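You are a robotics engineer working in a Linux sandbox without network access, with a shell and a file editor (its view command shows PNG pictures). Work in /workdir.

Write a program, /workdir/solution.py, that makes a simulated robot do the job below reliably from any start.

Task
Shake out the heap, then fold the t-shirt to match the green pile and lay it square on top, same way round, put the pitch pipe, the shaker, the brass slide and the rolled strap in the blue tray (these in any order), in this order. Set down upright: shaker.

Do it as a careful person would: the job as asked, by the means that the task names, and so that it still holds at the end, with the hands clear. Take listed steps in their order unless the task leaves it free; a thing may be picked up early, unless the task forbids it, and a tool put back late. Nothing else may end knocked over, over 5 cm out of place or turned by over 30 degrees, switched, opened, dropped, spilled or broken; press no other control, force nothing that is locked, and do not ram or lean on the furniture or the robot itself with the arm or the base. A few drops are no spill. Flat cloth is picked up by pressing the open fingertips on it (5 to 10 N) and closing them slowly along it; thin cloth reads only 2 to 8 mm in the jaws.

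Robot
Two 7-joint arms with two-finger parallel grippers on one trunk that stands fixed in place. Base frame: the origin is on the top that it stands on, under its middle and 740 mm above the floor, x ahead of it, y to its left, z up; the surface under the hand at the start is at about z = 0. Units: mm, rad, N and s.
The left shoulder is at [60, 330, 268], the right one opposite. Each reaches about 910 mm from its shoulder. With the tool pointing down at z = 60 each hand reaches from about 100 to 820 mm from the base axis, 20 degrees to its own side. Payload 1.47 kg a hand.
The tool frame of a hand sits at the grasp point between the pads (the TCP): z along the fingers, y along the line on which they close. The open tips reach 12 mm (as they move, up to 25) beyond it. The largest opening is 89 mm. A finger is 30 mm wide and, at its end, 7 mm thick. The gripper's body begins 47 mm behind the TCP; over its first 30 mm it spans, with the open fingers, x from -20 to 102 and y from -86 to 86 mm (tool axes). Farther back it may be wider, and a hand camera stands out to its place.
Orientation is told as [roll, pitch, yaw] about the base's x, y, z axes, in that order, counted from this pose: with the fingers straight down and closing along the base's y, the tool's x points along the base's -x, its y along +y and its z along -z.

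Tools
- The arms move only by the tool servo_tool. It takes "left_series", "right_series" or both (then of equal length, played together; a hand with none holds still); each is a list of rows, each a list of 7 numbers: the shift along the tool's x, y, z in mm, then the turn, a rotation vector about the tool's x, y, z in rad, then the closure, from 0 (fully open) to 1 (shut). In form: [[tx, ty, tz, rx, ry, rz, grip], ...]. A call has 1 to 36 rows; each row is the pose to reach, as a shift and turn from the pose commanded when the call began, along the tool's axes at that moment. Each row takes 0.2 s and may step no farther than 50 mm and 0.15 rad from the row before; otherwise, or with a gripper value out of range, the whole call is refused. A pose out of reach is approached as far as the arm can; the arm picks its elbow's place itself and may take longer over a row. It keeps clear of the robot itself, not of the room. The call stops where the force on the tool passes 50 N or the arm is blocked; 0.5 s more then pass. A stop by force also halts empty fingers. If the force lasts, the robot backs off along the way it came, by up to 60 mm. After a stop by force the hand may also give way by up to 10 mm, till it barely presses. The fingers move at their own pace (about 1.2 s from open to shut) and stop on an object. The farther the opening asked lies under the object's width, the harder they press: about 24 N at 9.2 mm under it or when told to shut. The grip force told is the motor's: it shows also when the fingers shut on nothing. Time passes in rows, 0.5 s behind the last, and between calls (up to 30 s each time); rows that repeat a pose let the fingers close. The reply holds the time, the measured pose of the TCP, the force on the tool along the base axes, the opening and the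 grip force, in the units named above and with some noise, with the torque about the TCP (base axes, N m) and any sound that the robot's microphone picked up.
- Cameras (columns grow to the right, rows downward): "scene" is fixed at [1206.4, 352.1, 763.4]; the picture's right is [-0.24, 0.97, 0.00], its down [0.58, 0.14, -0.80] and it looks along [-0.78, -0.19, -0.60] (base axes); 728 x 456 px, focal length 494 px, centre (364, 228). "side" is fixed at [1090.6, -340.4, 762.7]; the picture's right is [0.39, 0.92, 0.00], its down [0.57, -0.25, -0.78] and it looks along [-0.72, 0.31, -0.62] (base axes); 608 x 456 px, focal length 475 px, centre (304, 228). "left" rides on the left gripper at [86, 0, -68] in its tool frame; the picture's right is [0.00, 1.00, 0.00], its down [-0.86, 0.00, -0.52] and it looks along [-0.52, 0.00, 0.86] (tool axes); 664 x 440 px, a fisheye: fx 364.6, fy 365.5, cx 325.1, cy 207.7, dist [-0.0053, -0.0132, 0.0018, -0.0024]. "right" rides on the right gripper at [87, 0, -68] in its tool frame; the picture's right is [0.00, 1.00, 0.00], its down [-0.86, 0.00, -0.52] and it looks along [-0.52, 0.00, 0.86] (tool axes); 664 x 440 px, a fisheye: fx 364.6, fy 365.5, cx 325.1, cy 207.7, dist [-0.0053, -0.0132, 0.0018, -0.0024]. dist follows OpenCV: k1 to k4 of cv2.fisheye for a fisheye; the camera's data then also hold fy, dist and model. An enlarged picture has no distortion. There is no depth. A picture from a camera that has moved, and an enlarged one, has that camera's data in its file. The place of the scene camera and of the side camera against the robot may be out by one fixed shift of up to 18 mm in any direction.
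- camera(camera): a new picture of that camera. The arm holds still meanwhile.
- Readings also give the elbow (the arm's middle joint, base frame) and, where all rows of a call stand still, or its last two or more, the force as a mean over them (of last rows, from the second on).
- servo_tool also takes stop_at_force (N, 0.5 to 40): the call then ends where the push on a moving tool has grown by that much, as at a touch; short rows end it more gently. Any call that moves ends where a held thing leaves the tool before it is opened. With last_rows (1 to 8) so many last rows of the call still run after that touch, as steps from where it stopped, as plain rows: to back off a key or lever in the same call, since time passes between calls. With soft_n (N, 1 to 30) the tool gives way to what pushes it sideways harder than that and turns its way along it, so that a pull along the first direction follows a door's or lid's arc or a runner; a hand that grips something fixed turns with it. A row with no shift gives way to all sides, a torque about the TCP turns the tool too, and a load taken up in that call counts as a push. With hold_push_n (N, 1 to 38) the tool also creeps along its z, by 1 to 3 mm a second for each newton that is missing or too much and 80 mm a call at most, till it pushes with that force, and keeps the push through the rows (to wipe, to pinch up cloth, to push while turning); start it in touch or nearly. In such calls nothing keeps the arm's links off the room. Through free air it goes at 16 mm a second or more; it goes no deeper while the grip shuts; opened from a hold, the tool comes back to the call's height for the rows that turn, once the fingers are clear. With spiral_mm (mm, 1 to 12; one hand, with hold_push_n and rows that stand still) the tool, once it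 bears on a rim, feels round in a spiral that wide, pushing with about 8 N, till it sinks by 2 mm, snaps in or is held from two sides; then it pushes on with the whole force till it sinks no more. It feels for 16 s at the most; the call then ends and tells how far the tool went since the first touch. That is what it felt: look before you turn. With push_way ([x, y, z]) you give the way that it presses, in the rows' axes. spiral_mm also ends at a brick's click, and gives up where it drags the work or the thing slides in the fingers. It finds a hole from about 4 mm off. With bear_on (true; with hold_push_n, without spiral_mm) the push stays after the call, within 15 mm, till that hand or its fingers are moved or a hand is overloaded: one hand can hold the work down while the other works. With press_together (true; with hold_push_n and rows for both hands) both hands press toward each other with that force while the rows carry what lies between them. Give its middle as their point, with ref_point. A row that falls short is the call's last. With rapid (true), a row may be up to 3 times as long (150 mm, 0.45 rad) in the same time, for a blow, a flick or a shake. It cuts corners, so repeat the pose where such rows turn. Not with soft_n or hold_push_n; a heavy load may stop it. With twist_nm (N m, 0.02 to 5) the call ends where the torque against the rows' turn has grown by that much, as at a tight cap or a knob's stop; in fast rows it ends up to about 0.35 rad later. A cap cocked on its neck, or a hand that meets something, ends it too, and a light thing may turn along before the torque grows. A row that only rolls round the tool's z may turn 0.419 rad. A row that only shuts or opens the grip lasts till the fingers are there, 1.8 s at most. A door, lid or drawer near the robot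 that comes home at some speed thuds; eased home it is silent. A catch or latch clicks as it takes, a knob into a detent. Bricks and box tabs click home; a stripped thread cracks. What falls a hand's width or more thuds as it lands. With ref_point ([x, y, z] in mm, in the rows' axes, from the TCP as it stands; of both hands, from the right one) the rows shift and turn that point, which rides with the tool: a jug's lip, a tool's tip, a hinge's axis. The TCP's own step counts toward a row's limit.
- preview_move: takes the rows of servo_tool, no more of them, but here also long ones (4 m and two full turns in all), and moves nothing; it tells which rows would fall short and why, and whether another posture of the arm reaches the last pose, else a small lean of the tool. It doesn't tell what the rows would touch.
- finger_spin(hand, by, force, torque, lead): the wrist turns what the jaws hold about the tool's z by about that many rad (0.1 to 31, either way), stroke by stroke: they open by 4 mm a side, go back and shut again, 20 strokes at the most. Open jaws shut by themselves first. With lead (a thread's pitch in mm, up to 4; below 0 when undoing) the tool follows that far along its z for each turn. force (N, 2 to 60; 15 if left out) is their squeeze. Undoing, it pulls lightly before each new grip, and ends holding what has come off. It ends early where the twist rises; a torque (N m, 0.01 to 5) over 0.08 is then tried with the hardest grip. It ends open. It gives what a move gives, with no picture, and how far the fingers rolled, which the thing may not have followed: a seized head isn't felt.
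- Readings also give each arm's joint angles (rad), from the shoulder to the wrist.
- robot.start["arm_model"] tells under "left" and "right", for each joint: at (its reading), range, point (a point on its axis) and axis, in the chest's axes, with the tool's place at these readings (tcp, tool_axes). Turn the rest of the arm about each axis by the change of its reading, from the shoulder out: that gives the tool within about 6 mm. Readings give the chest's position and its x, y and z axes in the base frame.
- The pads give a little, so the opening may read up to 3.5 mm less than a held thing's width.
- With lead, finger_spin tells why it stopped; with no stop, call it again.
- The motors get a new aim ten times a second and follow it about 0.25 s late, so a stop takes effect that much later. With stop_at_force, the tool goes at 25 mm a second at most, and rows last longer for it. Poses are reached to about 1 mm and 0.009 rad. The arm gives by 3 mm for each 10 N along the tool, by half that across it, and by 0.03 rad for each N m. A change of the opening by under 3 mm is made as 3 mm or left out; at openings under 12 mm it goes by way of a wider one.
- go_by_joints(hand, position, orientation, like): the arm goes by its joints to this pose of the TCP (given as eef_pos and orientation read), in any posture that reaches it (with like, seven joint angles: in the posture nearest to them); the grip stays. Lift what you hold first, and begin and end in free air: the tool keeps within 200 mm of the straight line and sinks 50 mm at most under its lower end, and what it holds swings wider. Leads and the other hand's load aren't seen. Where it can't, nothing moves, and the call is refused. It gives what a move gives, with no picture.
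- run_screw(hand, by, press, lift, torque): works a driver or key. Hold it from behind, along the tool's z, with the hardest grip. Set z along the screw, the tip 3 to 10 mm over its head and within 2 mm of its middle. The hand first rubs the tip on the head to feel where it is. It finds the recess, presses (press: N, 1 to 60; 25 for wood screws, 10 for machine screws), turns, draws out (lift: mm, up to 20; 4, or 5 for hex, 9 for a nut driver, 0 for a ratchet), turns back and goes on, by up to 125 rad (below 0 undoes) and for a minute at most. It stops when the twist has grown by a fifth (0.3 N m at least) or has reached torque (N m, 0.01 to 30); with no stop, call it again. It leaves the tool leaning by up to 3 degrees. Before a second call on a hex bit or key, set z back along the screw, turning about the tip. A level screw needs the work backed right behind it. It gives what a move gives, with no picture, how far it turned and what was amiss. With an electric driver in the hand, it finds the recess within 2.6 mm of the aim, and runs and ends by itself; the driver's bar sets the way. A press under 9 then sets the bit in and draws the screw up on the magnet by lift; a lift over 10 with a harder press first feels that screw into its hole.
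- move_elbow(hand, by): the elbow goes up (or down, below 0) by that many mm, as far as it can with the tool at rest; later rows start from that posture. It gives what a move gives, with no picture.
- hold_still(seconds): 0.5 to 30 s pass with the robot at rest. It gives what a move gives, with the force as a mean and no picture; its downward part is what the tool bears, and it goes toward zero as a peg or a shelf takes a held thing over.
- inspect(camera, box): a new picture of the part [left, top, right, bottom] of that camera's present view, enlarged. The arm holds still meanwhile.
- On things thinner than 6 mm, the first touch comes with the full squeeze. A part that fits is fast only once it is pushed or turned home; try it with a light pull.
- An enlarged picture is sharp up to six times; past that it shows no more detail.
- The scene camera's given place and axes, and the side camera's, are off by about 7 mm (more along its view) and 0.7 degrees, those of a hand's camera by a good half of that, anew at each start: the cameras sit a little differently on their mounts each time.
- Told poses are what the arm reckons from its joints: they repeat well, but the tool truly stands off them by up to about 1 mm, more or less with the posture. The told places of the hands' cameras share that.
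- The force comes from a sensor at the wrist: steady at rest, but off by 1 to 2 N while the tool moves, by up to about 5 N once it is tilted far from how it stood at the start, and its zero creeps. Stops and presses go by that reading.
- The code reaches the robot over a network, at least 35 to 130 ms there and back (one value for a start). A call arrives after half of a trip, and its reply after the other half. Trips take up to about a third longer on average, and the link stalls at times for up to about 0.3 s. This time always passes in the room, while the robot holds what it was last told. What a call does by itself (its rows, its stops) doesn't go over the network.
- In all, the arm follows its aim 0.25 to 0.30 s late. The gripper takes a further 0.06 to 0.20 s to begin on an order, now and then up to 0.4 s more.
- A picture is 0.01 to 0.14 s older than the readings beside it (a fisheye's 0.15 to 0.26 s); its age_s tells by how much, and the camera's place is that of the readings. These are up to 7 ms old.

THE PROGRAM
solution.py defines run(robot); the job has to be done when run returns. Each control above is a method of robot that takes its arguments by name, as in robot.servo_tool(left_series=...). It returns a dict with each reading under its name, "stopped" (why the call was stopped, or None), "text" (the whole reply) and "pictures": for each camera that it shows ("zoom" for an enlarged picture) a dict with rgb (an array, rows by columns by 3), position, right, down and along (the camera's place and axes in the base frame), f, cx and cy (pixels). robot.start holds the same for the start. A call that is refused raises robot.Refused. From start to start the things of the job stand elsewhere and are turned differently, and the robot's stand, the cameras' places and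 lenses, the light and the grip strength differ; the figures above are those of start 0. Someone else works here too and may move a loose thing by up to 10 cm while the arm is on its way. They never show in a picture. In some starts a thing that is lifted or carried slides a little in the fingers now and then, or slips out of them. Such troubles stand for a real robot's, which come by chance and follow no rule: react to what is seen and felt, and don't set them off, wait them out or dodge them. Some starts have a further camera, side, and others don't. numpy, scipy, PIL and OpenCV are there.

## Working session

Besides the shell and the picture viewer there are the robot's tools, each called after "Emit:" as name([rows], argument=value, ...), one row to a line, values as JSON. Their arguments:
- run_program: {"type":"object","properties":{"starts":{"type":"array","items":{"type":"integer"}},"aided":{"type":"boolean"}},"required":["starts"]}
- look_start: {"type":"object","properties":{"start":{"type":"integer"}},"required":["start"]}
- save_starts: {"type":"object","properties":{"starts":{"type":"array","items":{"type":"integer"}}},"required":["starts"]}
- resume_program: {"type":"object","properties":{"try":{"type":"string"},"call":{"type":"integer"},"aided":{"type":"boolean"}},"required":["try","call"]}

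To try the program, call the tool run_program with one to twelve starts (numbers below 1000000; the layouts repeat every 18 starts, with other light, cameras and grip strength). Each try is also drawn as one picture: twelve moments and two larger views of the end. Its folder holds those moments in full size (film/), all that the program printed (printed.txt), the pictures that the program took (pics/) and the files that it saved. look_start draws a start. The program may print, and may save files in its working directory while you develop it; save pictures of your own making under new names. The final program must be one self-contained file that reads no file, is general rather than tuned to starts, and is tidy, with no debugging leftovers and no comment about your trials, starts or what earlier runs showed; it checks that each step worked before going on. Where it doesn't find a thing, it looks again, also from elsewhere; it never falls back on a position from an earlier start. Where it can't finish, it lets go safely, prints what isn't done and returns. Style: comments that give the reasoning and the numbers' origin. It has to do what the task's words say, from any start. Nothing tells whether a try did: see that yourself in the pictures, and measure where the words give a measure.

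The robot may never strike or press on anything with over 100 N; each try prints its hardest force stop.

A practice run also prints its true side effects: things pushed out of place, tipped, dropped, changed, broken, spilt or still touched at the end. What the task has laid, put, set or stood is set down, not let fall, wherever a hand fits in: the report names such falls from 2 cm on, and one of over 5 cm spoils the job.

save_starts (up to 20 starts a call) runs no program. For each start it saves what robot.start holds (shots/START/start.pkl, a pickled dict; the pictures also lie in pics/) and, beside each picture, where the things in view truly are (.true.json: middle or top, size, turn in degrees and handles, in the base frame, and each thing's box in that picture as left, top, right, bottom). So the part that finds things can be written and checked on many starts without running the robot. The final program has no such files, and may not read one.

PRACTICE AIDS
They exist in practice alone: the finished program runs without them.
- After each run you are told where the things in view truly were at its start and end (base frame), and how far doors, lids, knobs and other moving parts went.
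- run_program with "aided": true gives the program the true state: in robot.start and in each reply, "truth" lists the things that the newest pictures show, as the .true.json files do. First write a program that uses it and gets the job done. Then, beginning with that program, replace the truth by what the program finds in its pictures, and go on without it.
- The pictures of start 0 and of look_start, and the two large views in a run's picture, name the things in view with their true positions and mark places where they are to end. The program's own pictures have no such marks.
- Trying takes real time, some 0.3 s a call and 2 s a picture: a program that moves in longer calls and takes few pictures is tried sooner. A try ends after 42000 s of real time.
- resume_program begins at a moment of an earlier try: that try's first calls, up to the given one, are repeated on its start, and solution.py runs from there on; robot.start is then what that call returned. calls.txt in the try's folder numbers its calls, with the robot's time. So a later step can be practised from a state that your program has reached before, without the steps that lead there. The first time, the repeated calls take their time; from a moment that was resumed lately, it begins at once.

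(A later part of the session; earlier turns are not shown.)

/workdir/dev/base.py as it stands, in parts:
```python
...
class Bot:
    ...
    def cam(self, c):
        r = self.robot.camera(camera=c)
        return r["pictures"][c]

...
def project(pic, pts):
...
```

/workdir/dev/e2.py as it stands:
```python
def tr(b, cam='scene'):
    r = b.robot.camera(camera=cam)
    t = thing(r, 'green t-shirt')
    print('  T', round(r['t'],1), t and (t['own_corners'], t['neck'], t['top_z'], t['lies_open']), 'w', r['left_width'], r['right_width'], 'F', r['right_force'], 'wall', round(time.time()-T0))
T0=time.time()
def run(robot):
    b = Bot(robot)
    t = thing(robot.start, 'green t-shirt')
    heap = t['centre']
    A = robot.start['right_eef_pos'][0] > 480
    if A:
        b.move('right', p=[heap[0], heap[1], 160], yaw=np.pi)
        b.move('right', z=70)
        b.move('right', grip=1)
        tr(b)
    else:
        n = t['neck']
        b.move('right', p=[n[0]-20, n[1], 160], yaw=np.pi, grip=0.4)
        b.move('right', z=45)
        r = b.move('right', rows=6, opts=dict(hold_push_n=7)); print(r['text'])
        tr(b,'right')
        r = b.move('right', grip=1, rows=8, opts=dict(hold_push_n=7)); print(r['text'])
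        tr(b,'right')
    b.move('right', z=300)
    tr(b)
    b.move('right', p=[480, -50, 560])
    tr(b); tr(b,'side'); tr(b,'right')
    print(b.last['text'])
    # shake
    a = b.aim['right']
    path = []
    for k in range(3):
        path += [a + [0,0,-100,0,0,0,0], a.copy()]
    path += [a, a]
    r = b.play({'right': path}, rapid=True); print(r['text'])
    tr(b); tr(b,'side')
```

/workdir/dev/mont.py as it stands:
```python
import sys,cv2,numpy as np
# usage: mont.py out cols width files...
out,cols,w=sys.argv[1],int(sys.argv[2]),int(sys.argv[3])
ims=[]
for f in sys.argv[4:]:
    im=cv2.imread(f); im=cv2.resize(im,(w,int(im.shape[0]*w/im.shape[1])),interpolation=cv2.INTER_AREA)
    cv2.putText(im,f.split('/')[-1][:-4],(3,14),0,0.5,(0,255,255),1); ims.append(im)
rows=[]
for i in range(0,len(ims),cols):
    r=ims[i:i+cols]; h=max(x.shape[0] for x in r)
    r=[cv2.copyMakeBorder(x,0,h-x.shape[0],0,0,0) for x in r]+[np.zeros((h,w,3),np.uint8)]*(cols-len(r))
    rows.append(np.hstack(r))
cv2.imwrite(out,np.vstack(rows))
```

```bash
cd /workdir && ls -la --time-style=full-iso runs/003_start*/ runs/003_start*/pics | head -60; python3 - <<'EOF'
s=open('dev/e2.py').read()
s=s.replace("""round(r['t'],1), t and""","""round(b.last['t'],1), t and""").replace("r['left_width'], r['right_width'], 'F', r['right_force'], 'wall', round(time.time()-T0))","b.last['left_width'], b.last['right_width'], 'F', b.last['right_force'], 'wall', time.strftime('%H:%M:%S'))")
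s=s.replace("    b = Bot(robot)\n","    b = Bot(robot); print('  T begin', time.strftime('%H:%M:%S'))\n").replace("; print(r['text'])","; print('  T', r['t'], r['stopped'], r['right_eef_pos'], r['right_force'], r['right_width'], time.strftime('%H:%M:%S'))").replace("    print(b.last['text'])\n","")
open('dev/e2.py','w').write(s)
EOF
cat dev/base.py dev/e2.py > solution.py
```

```text
runs/003_start0/:
total 1152
drwxr-xr-x 4 agent agent    4096 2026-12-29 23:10:29.506947001 +0000 .
drwxr-xr-x 5 agent agent    4096 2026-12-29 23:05:10.386935338 +0000 ..
-rw-r--r-- 1 agent agent      72 1970-01-01 00:00:00.000000000 +0000 calls.txt
drwxr-xr-x 2 agent agent    4096 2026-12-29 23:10:29.486947001 +0000 film
-rw-r--r-- 1 agent agent 1143990 1970-01-01 00:00:00.000000000 +0000 film.png
drwxr-xr-x 2 agent agent    4096 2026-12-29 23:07:56.007806304 +0000 pics
-rw-r--r-- 1 agent agent     586 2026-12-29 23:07:56.034941392 +0000 printed.txt
-rw-r--r-- 1 agent agent    6916 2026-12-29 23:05:10.390479875 +0000 solution.py

runs/003_start0/pics:
total 2360
drwxr-xr-x 2 agent agent   4096 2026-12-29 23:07:56.007806304 +0000 .
drwxr-xr-x 4 agent agent   4096 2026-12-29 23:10:29.506947001 +0000 ..
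-rw-r--r-- 1 agent agent    270 1970-01-01 00:00:00.000000000 +0000 000_left.json
-rw-r--r-- 1 agent agent 382421 1970-01-01 00:00:00.000000000 +0000 000_left.png
-rw-r--r-- 1 agent agent    268 1970-01-01 00:00:00.000000000 +0000 000_right.json
-rw-r--r-- 1 agent agent 380350 1970-01-01 00:00:00.000000000 +0000 000_right.png
-rw-r--r-- 1 agent agent    196 1970-01-01 00:00:00.000000000 +0000 000_scene.json
-rw-r--r-- 1 agent agent 564386 1970-01-01 00:00:00.000000000 +0000 000_scene.png
-rw-r--r-- 1 agent agent    196 1970-01-01 00:00:00.000000000 +0000 000_side.json
-rw-r--r-- 1 agent agent 483600 1970-01-01 00:00:00.000000000 +0000 000_side.png
-rw-r--r-- 1 agent agent    196 1970-01-01 00:00:00.000000000 +0000 005_scene.json
-rw-r--r-- 1 agent agent 566050 1970-01-01 00:00:00.000000000 +0000 005_scene.png

runs/003_start5/:
total 1084
drwxr-xr-x 4 agent agent    4096 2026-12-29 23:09:13.574944226 +0000 .
drwxr-xr-x 5 agent agent    4096 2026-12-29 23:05:10.386935338 +0000 ..
-rw-r--r-- 1 agent agent      72 1970-01-01 00:00:00.000000000 +0000 calls.txt
drwxr-xr-x 2 agent agent    4096 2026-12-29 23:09:13.558944226 +0000 film
-rw-r--r-- 1 agent agent 1074969 1970-01-01 00:00:00.000000000 +0000 film.png
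drwxr-xr-x 2 agent agent    4096 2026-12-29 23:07:01.224334489 +0000 pics
-rw-r--r-- 1 agent agent    1438 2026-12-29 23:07:01.238939389 +0000 printed.txt
-rw-r--r-- 1 agent agent    6916 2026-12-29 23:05:06.071063483 +0000 solution.py

runs/003_start5/pics:
total 1836
drwxr-xr-x 2 agent agent   4096 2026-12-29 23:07:01.224334489 +0000 .
drwxr-xr-x 4 agent agent   4096 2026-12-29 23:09:13.574944226 +0000 ..
-rw-r--r-- 1 agent agent    272 1970-01-01 00:00:00.000000000 +0000 000_left.json
-rw-r--r-- 1 agent agent 341947 1970-01-01 00:00:00.000000000 +0000 000_left.png
-rw-r--r-- 1 agent agent    269 1970-01-01 00:00:00.000000000 +0000 000_right.json
-rw-r--r-- 1 agent agent 338252 1970-01-01 00:00:00.000000000 +0000 000_right.png
-rw-r--r-- 1 agent agent    195 1970-01-01 00:00:00.000000000 +0000 000_scene.json
-rw-r--r-- 1 agent agent 428604 1970-01-01 00:00:00.000000000 +0000 000_scene.png
-rw-r--r-- 1 agent agent    195 1970-01-01 00:00:00.000000000 +0000 000_side.json
-rw-r--r-- 1 agent agent 431416 1970-01-01 00:00:00.000000000 +0000 000_side.png
-rw-r--r-- 1 agent agent    273 1970-01-01 00:00:00.000000000 +0000 005_right.json
-rw-r--r-- 1 agent agent 302967 1970-01-01 00:00:00.000000000 +0000 005_right.png
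```

Emit:
run_program(starts=[0,5], aided=true)

```text
start 0: the program ran to its end; ended at 21 s after 13 calls; force stops 0; side effects: club shirt is still touched; picture: runs/004_start0/film.png
truly, at the start (base frame, mm): green t-shirt middle [620.0, -365.0, 34.0], its own corners (two of the hem, then the upper outer ends) [[551.0, -367.0, 2.0], [607.0, -366.0, 1.0], [652.0, -457.0, 1.0], [558.0, -285.0, 5.0]], the middle of its top edge [712.0, -367.0, 2.0], 21% lying open; pitch pipe middle [236.0, 471.0, 9.0], turned -90.0 degrees; lesson box top [454.0, 429.0, 4.0], turned -92.0 degrees; shaker middle [219.0, 401.0, 26.0], turned -100.0 degrees; brass slide middle [298.0, 468.0, 25.0], turned -85.0 degrees; rolled strap middle [320.0, 366.0, 20.0], turned -90.0 degrees; folded green t-shirt middle [318.0, -247.0, 39.0], turned -71.0 degrees; folded green t-shirt middle [316.0, -242.0, 18.0], turned -74.0 degrees; shirt board middle [314.0, -245.0, 4.0], turned -73.0 degrees
truly, at the end (base frame, mm): green t-shirt middle [498.0, -103.0, 436.0], its own corners (two of the hem, then the upper outer ends) [[448.0, -125.0, 359.0], [476.0, -93.0, 408.0], [542.0, -152.0, 380.0], [417.0, -79.0, 287.0]], the middle of its top edge [576.0, -76.0, 360.0], 13% lying open; pitch pipe middle [236.0, 471.0, 9.0], turned -90.0 degrees; lesson box top [454.0, 429.0, 4.0], turned -92.0 degrees; shaker middle [219.0, 401.0, 26.0], turned -100.0 degrees; brass slide middle [298.0, 468.0, 25.0], turned -85.0 degrees; rolled strap middle [320.0, 366.0, 20.0], turned -90.0 degrees
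  T begin 23:12:19
  T 9.3 ([[551.0, -367.0, 2.0], [600.0, -366.0, 1.0], [652.0, -455.0, 1.0], [558.0, -285.0, 5.0]], [713.0, -367.0, 2.0], 103.0, 0.2) w 88.9 9.4 F [0.4, 0.0, -0.1] wall 23:14:37
  T 11.2 ([[559.0, -381.0, 147.0], [591.0, -355.0, 194.0], [659.0, -413.0, 165.0], [530.0, -327.0, 76.0]], [691.0, -335.0, 150.0], 333.0, 0.13) w 88.9 8.6 F [-0.2, -0.2, -1.0] wall 23:15:55
short right 73.94389765220659 [480.   -50.   560.     0.     0.    -3.14   1.  ] t: 13.9
left_eef_pos: [67.7, 730.4, 344.8]
left_orientation: [0.0, 0.0, 0.0]
left_force: [0.0, 0.0, 0.0]
left_ft_torque: [-0.01, -0.01, 0.0]
left_width: 88.9
left_gripper_force: 0.0
left_joint angles: [-1.517, -0.264, -0.03, 1.979, -0.007, 1.426, 1.599]
left_elbow: [57.1, 304.0, 565.2]
right_eef_pos: [502.5, -103.6, 514.3]
right_orientation: [0.0, -0.002, -3.14]
right_force: [-0.4, 0.0, -1.4]
right_ft_torque: [0.03, -0.07, 0.01]
right_width: 8.6
right_gripper_force: 24.0
right_joint angles: [0.499, 0.508, -0.08, 0.442, 0.049, 2.194, 0.456]
right_elbow: [227.1, -244.1, 499.0]
right hand out of reach, approached as far as the arm can: row 9 (row 9: the arm is stretched; short by 32.0 mm and 0.0 rad)
right joints allow a turn about the tool's z of: [2.618, -3.665]
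chest position: [-0.1, -0.1, 268.0]
chest axes: [[1.0, 0.0, 0.0], [0.0, 1.0, 0.0], [0.0, 0.0, 1.0]]
  T 13.9 ([[452.0, -123.0, 359.0], [477.0, -91.0, 409.0], [541.0, -154.0, 380.0], [418.0, -68.0, 287.0]], [577.0, -81.0, 360.0], 547.0, 0.13) w 88.9 8.6 F [-0.4, 0.0, -1.4] wall 23:17:43
  T 13.9 ([[447.0, -124.0, 359.0], [476.0, -93.0, 408.0], [541.0, -155.0, 381.0], [418.0, -65.0, 287.0]], [575.0, -81.0, 359.0], 547.0, 0.13) w 88.9 8.6 F [-0.4, 0.0, -1.4] wall 23:17:47
  T 13.9 ([[444.0, -124.0, 360.0], [476.0, -93.0, 408.0], [541.0, -153.0, 380.0], [416.0, -68.0, 287.0]], [575.0, -76.0, 360.0], 547.0, 0.13) w 88.9 8.6 F [-0.4, 0.0, -1.4] wall 23:17:51
  T 21.0 None [503.1, -104.4, 514.3] [0.0, 0.1, -1.0] 9.4 23:22:33
  T 21.0 ([[449.0, -125.0, 359.0], [476.0, -93.0, 408.0], [542.0, -153.0, 380.0], [416.0, -78.0, 287.0]], [577.0, -76.0, 361.0], 547.0, 0.13) w 88.9 9.4 F [0.0, 0.1, -1.0] wall 23:22:37
  T 21.0 ([[449.0, -125.0, 359.0], [476.0, -93.0, 408.0], [542.0, -152.0, 380.0], [417.0, -79.0, 287.0]], [576.0, -76.0, 361.0], 547.0, 0.13) w 88.9 9.4 F [0.0, 0.1, -1.0] wall 23:22:41

start 5: the program ran to its end; ended at 25 s after 15 calls; force stops 0; side effects: club shirt is still touched; picture: runs/004_start5/film.png
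truly, at the start (base frame, mm): green t-shirt middle [636.0, -382.0, 34.0], its own corners (two of the hem, then the upper outer ends) [[567.0, -385.0, 2.0], [623.0, -383.0, 1.0], [668.0, -474.0, 1.0], [573.0, -303.0, 5.0]], the middle of its top edge [728.0, -383.0, 2.0], 21% lying open; pitch pipe middle [238.0, 414.0, 9.0], turned -92.0 degrees; lesson box top [452.0, 422.0, 4.0], turned -87.0 degrees; shaker middle [238.0, 312.0, 26.0], turned -81.0 degrees; brass slide middle [300.0, 413.0, 25.0], turned -90.0 degrees; rolled strap middle [317.0, 319.0, 20.0], turned -87.0 degrees; blue tray middle [452.0, 422.0, 18.0], turned -87.0 degrees; napkin middle [632.0, 412.0, 18.0], its own corners [[656.0, 521.0, 1.0], [612.0, 439.0, 2.0], [596.0, 280.0, 1.0], [684.0, 389.0, 1.0]], 26% lying open
truly, at the end (base frame, mm): green t-shirt middle [473.0, -120.0, 447.0], its own corners (two of the hem, then the upper outer ends) [[439.0, -174.0, 333.0], [457.0, -114.0, 420.0], [513.0, -154.0, 395.0], [475.0, -114.0, 291.0]], the middle of its top edge [551.0, -119.0, 476.0], 12% lying open; pitch pipe middle [238.0, 414.0, 9.0], turned -92.0 degrees; lesson box top [452.0, 422.0, 4.0], turned -87.0 degrees; shaker middle [238.0, 312.0, 26.0], turned -81.0 degrees; brass slide middle [300.0, 413.0, 25.0], turned -90.0 degrees; rolled strap middle [317.0, 319.0, 20.0], turned -87.0 degrees; blue tray middle [452.0, 422.0, 18.0], turned -87.0 degrees; napkin middle [632.0, 412.0, 18.0], its own corners [[656.0, 521.0, 1.0], [612.0, 439.0, 2.0], [596.0, 280.0, 1.0], [684.0, 389.0, 1.0]], 26% lying open
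73.0, -303.0, 5.0]], [732.0, -387.0, 2.0], 103.0, 0.21) w 88.8 54.0 F [-0.8, 0.1, 4.9] wall 23:13:53
  T 12.9 None [710.7, -382.1, 31.5] [0.4, 0.5, 7.1] 7.6 23:16:49
  T 12.9 ([[567.0, -385.0, 2.0], [622.0, -383.0, 2.0], [676.0, -467.0, 1.0], [579.0, -300.0, 5.0]], [737.0, -385.0, 7.0], 101.0, 0.2) w 88.8 7.6 F [0.4, 0.5, 7.1] wall 23:16:54
  T 14.9 ([[622.0, -438.0, 128.0], [642.0, -380.0, 215.0], [696.0, -421.0, 188.0], [655.0, -372.0, 85.0]], [736.0, -385.0, 269.0], 341.0, 0.12) w 88.8 7.6 F [-0.3, 0.2, -0.2] wall 23:18:13
short right 97.91659716309593 [480.   -50.   560.    -0.     0.    -3.14   1.  ] t: 17.6
left_eef_pos: [410.8, 429.3, 297.4]
left_orientation: [0.0, 0.002, -0.002]
left_force: [0.0, -0.1, 0.1]
left_ft_torque: [0.0, -0.01, 0.0]
left_width: 88.8
left_gripper_force: 0.1
left_joint angles: [-0.531, -0.396, 0.213, 2.222, 0.086, 1.311, 2.784]
left_elbow: [9.1, 287.0, 558.1]
right_eef_pos: [524.1, -116.2, 502.9]
right_orientation: [-0.002, 0.0, -3.14]
right_force: [-0.1, 0.1, -0.5]
right_ft_torque: [0.0, -0.05, 0.03]
right_width: 7.6
right_gripper_force: 25.2
right_joint angles: [0.513, 0.578, -0.305, 0.372, 0.208, 2.203, 0.377]
right_elbow: [244.1, -245.1, 486.0]
right hand out of reach, approached as far as the arm can: row 9 (row 9: the arm is stretched; short by 9.0 mm and 0.0 rad)
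right joints allow a turn about the tool's z of: [2.793, -3.491]
chest position: [0.1, 0.1, 268.0]
chest axes: [[1.0, 0.0, 0.0], [0.0, 1.0, 0.0], [0.0, 0.0, 1.0]]
  T 17.6 ([[439.0, -168.0, 332.0], [456.0, -113.0, 422.0], [514.0, -152.0, 395.0], [469.0, -117.0, 292.0]], [551.0, -119.0, 476.0], 549.0, 0.12) w 88.8 7.6 F [-0.1, 0.1, -0.5] wall 23:20:05
  T 17.6 ([[440.0, -173.0, 333.0], [457.0, -114.0, 421.0], [514.0, -154.0, 396.0], [474.0, -111.0, 292.0]], [551.0, -119.0, 476.0], 549.0, 0.12) w 88.8 7.6 F [-0.1, 0.1, -0.5] wall 23:20:09
  T 17.6 ([[441.0, -178.0, 335.0], [458.0, -115.0, 421.0], [513.0, -156.0, 395.0], [479.0, -108.0, 292.0]], [551.0, -119.0, 476.0], 549.0, 0.12) w 88.8 7.6 F [-0.1, 0.1, -0.5] wall 23:20:14
  T 24.9 None [524.5, -116.4, 502.5] [0.0, 0.1, -0.7] 7.6 23:24:58
  T 24.9 ([[440.0, -173.0, 332.0], [457.0, -113.0, 420.0], [514.0, -154.0, 395.0], [476.0, -114.0, 291.0]], [551.0, -119.0, 476.0], 548.0, 0.12) w 88.8 7.6 F [0.0, 0.1, -0.7] wall 23:25:02
  T 24.9 ([[439.0, -174.0, 332.0], [457.0, -114.0, 420.0], [513.0, -154.0, 395.0], [475.0, -113.0, 291.0]], [551.0, -119.0, 476.0], 548.0, 0.12) w 88.8 7.6 F [0.0, 0.1, -0.7] wall 23:25:05
```

```bash
cd /workdir; ls runs
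```

```text
002_start0
003_start0
003_start5
004_start0
004_start5
```

```bash
cd /workdir; ls runs/004_start*/pics | grep png | tr '\n' ' '; python3 dev/mont.py viz/a.png 4 480 $(ls runs/004_start0/pics/*.png | grep -v 000_ | tail -n +2) $(ls runs/004_start5/pics/*.png | grep -v 000_)
```

```text
000_left.png 000_right.png 000_scene.png 000_side.png 005_scene.png 007_scene.png 009_scene.png 010_side.png 011_right.png 014_scene.png 015_side.png 000_left.png 000_right.png 000_scene.png 000_side.png 005_right.png 008_right.png 010_scene.png 012_scene.png 013_side.png 014_right.png 017_scene.png 018_side.png 
```

View /workdir/viz/a.png

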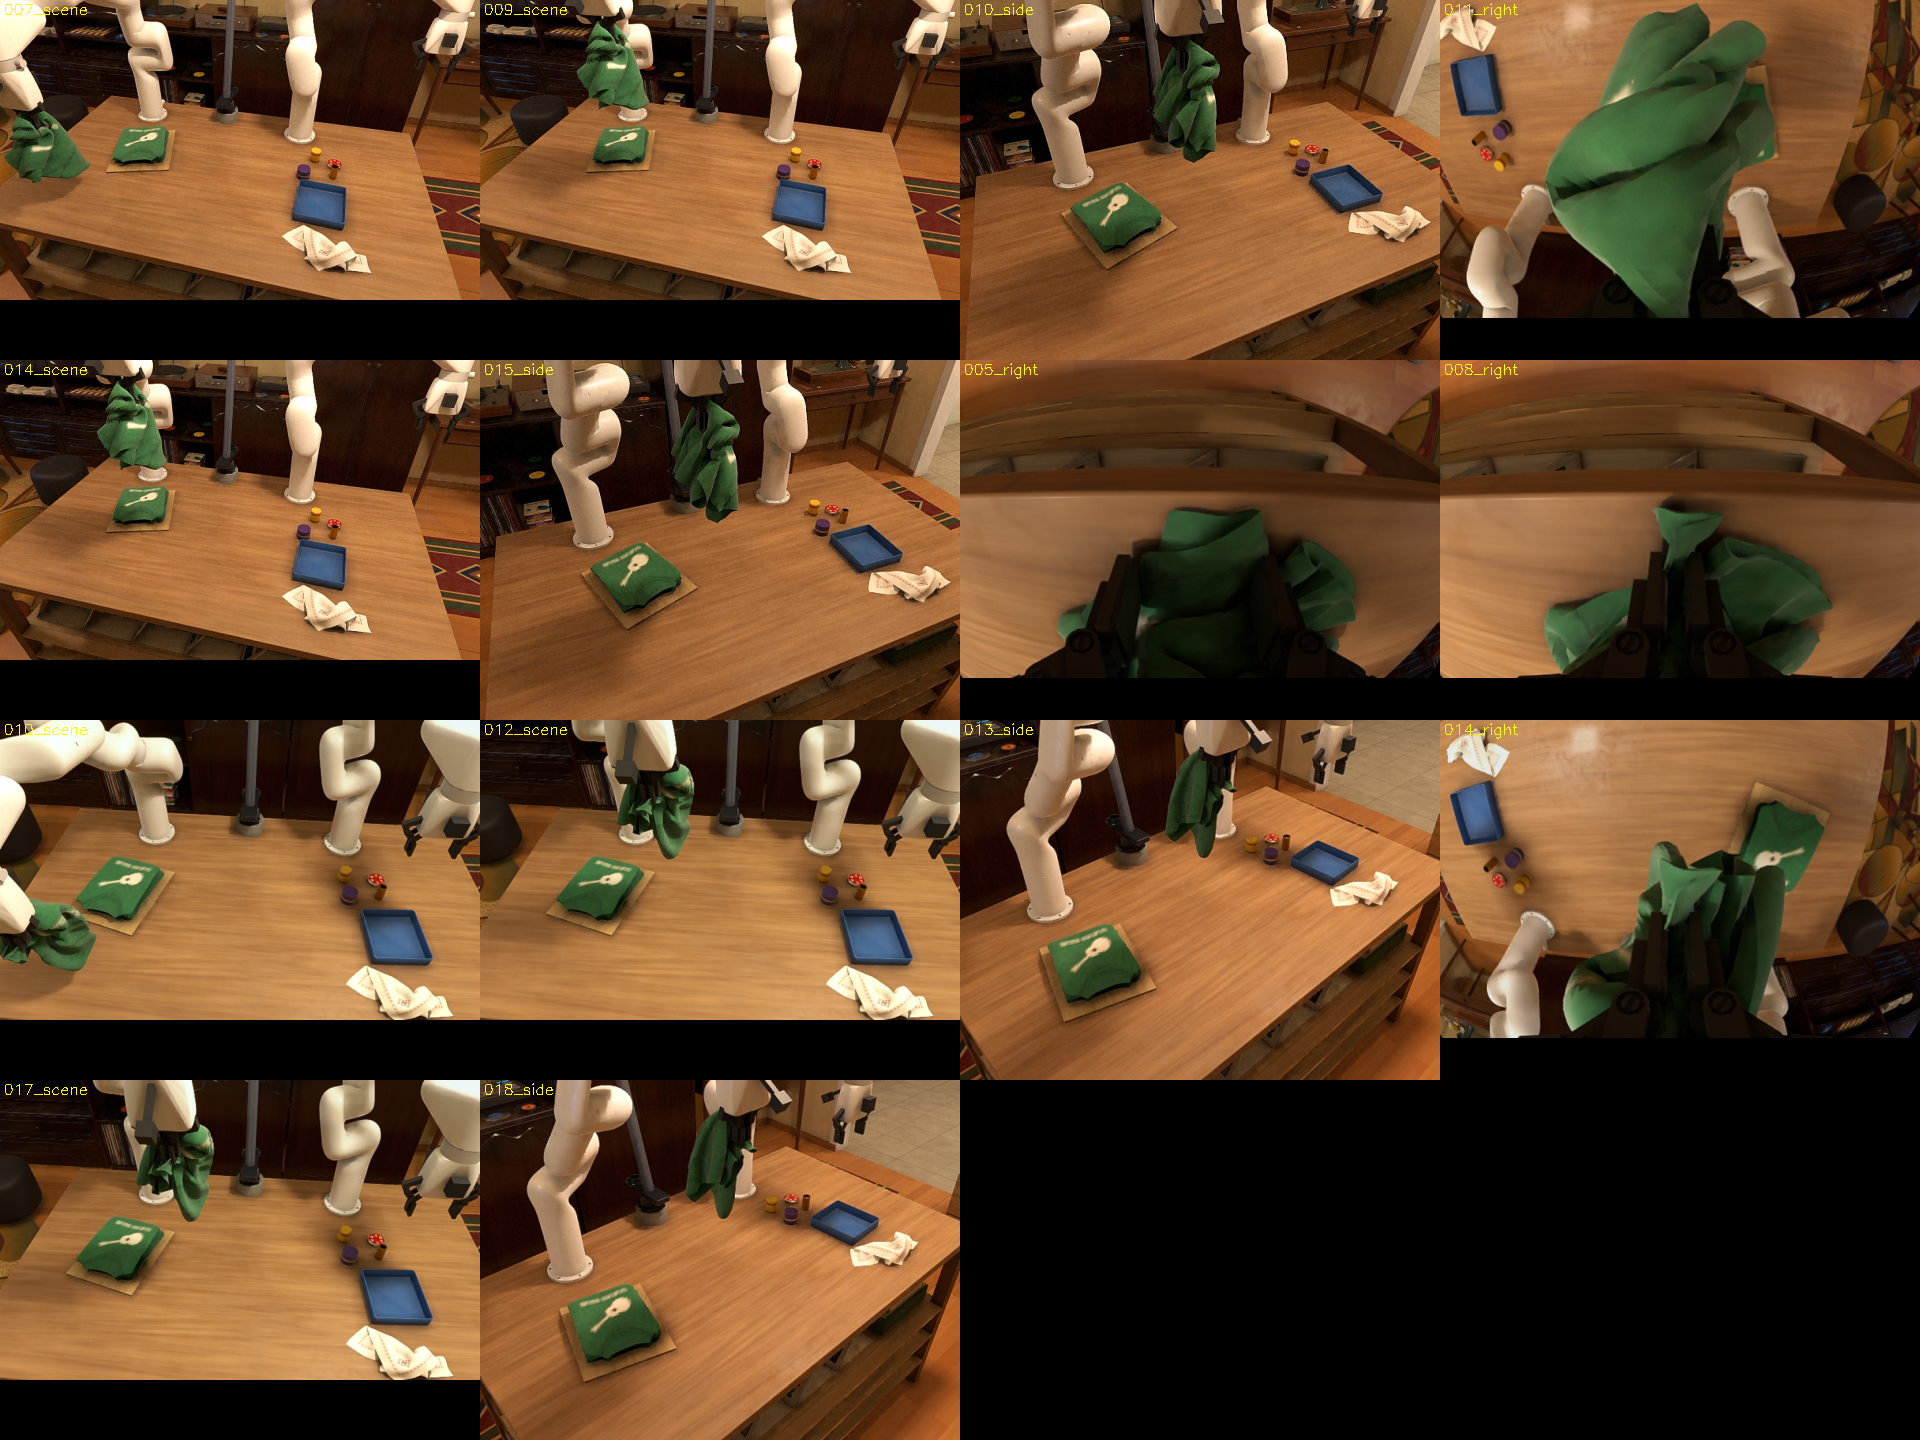

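```bash
cd /workdir; cat > dev/util.py <<'EOF'
import json, sys, glob, os
sys.path.insert(0,'/workdir/dev')
from base import *
def load(png):
    p = json.load(open(png[:-4]+'.json'))
    for k in ('position','right','down','along','dist'):
        if k in p: p[k]=np.array(p[k],float)
    p['rgb']=cv2.imread(png)[:,:,::-1].copy()
    return p
def ortho(pic, x0,x1,y0,y1, z=0, s=1.0):
    # rows: x from far (x1) to near (x0); cols: y from left (y1) to right (y0)
    X,Y=np.meshgrid(np.arange(x1,x0,-1/s),np.arange(y1,y0,-1/s),indexing='ij')
    uv=project(pic,np.stack([X,Y,np.full_like(X,z)],-1)).astype(np.float32)
    return cv2.remap(pic['rgb'],uv[...,0],uv[...,1],cv2.INTER_LINEAR)
EOF
python3 - <<'EOF'
import sys; sys.path.insert(0,'dev')
from util import *
pts={'h1':[551,-367,2],'h2':[607,-366,1],'s1':[652,-457,1],'s2':[558,-285,5],'n':[712,-367,2]}
ims=[]
for f in ['004_zoom','011_zoom','014_zoom','006_right']:
    p=load(f'runs/002_start0/pics/{f}.png')
    im=p['rgb'][:,:,::-1].copy()
    im=np.clip(im*1.5,0,255).astype(np.uint8)
    sc=900/im.shape[1]
    if f=='006_right': sc*=2
    im=cv2.resize(im,None,fx=sc,fy=sc,interpolation=cv2.INTER_CUBIC)
    for k,v in pts.items():
        u=(project(p,v)*sc).astype(int); cv2.circle(im,tuple(u),4,(0,0,255),-1); cv2.putText(im,k,tuple(u+5),0,0.7,(0,255,255),2)
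    if f=='006_right': im=im[:700,700:1600]
    ims.append(cv2.copyMakeBorder(im,0,900,0,0,0)[:700])
cv2.imwrite('viz/a.png',np.vstack([np.hstack(ims[:2]),np.hstack(ims[2:])]))
EOF
```

```text
(no output)
```

View /workdir/viz/a.png

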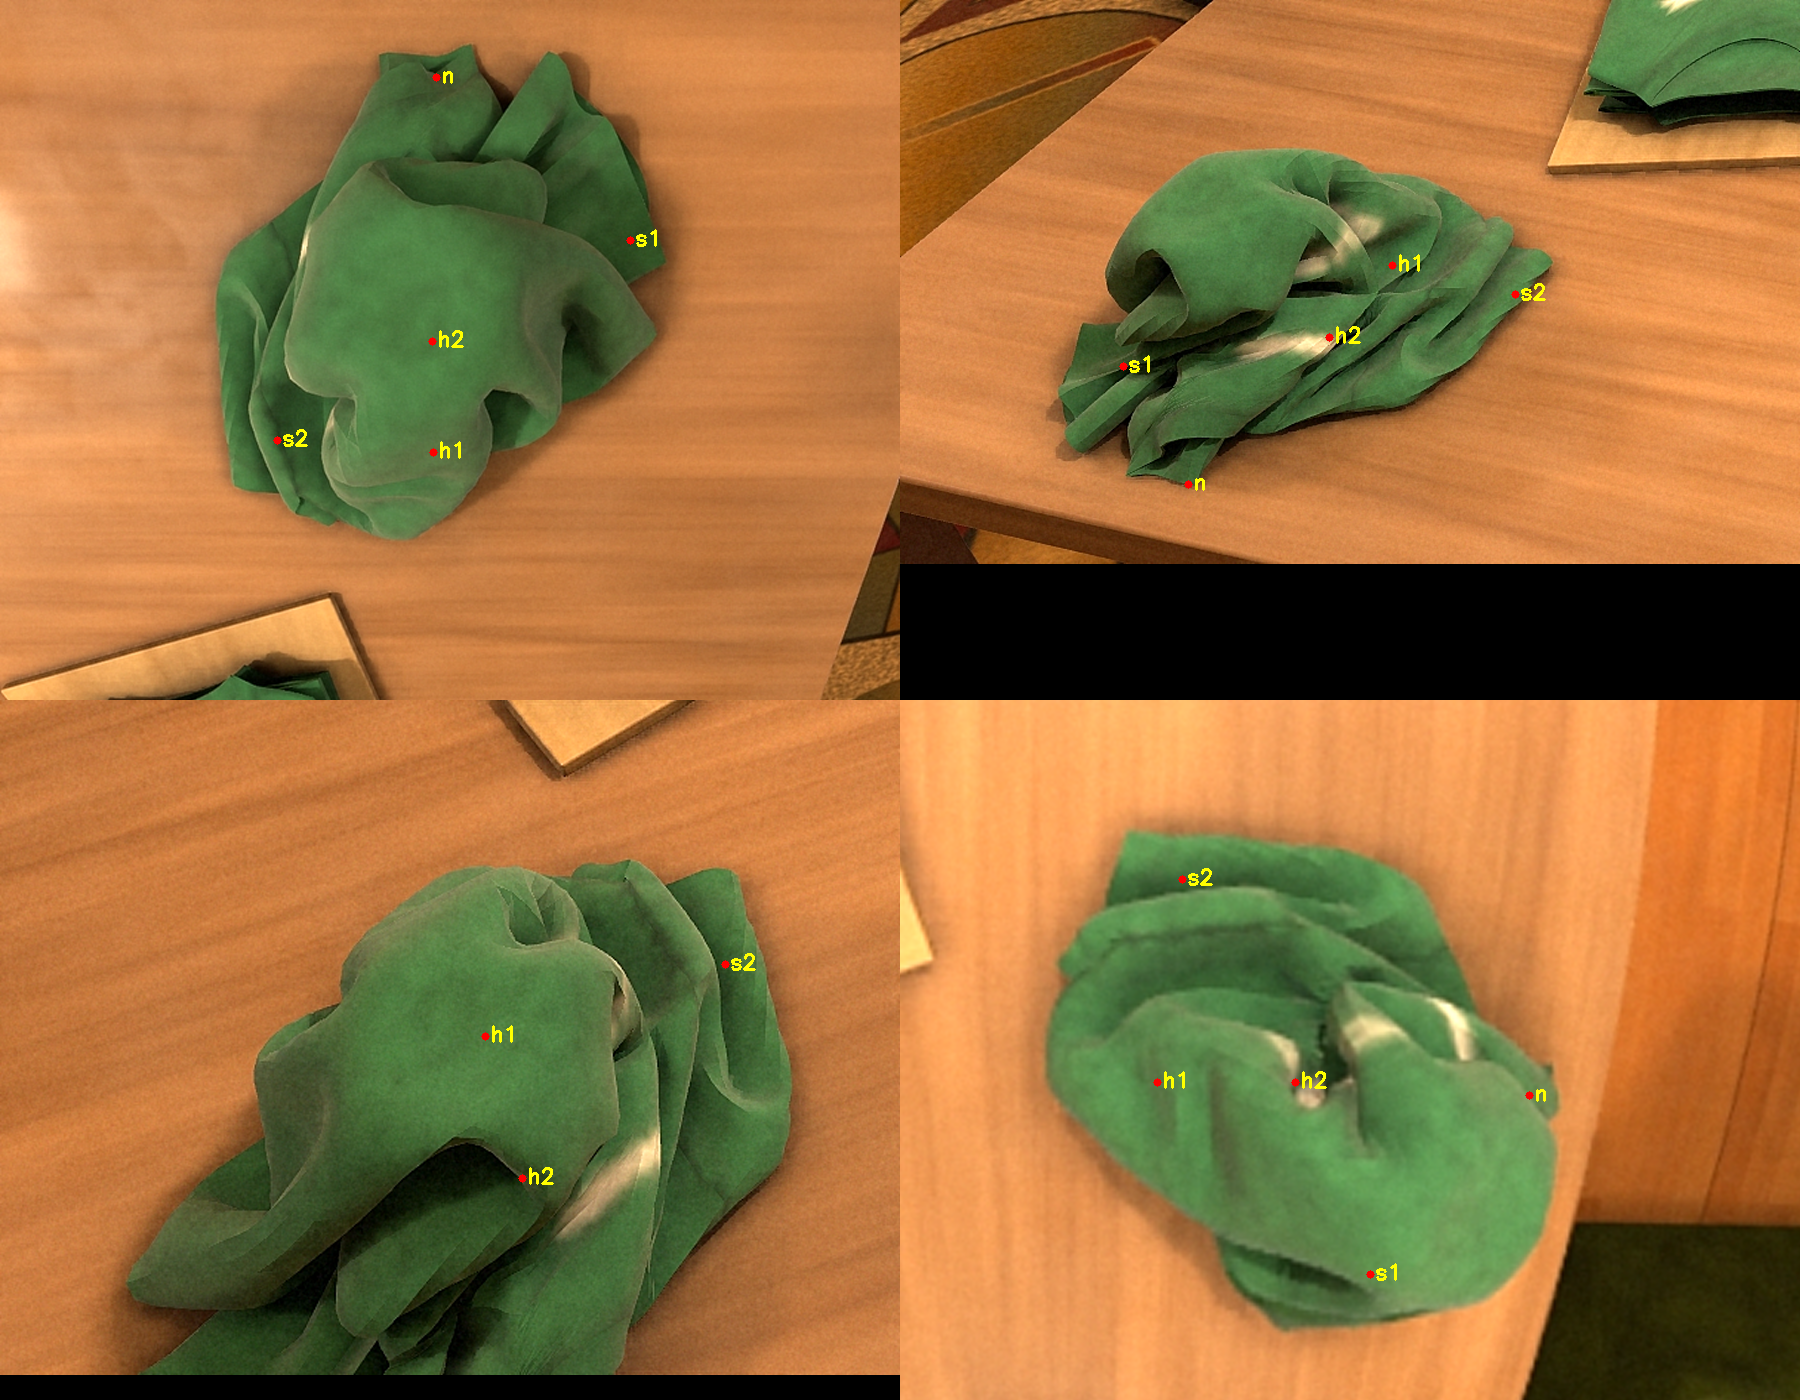

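```bash
cd /workdir; python3 - <<'EOF'
import sys; sys.path.insert(0,'dev')
from util import *
p=load('runs/002_start0/pics/004_zoom.png')
im=ortho(p,470,770,-520,-220,z=8,s=3)[:,:,::-1].copy(); im=np.clip(im*1.6,0,255).astype(np.uint8)
for v in range(480,770,20):
    r=int((770-v)*3); cv2.line(im,(0,r),(900,r),(200,200,200),1); cv2.putText(im,str(v),(0,r),0,0.45,(0,255,255),1)
for v in range(-500,-220,20):
    c=int((-220-v)*3); cv2.line(im,(c,0),(c,900),(200,200,200),1); cv2.putText(im,str(v),(c-20,12),0,0.45,(0,255,255),1)
cv2.imwrite('viz/a.png',im)
ims=[]
for i in range(18):
    s=pickle.load(open(f'shots/{i}/start.pkl','rb'))
    p=s['pictures']['scene' if i not in (12,16) else 'side']
    im=ortho(p,-200,900,-950,1050,z=0,s=0.25)[:,:,::-1].copy()
    for v in range(-800,1001,200):
        c=int((1050-v)*.25); cv2.line(im,(c,0),(c,900),(200,200,200) if v else (0,0,255),1)
    for v in range(0,801,200):
        r=int((900-v)*.25); cv2.line(im,(0,r),(900,r),(200,200,200) if v else (0,0,255),1)
    cv2.putText(im,str(i),(5,20),0,0.7,(0,255,255),2)
    ims.append(im)
cv2.imwrite('viz/b.png',np.vstack([np.hstack(ims[3*j:3*j+3]) for j in range(6)]))
EOF
```

```text
(no output)
```

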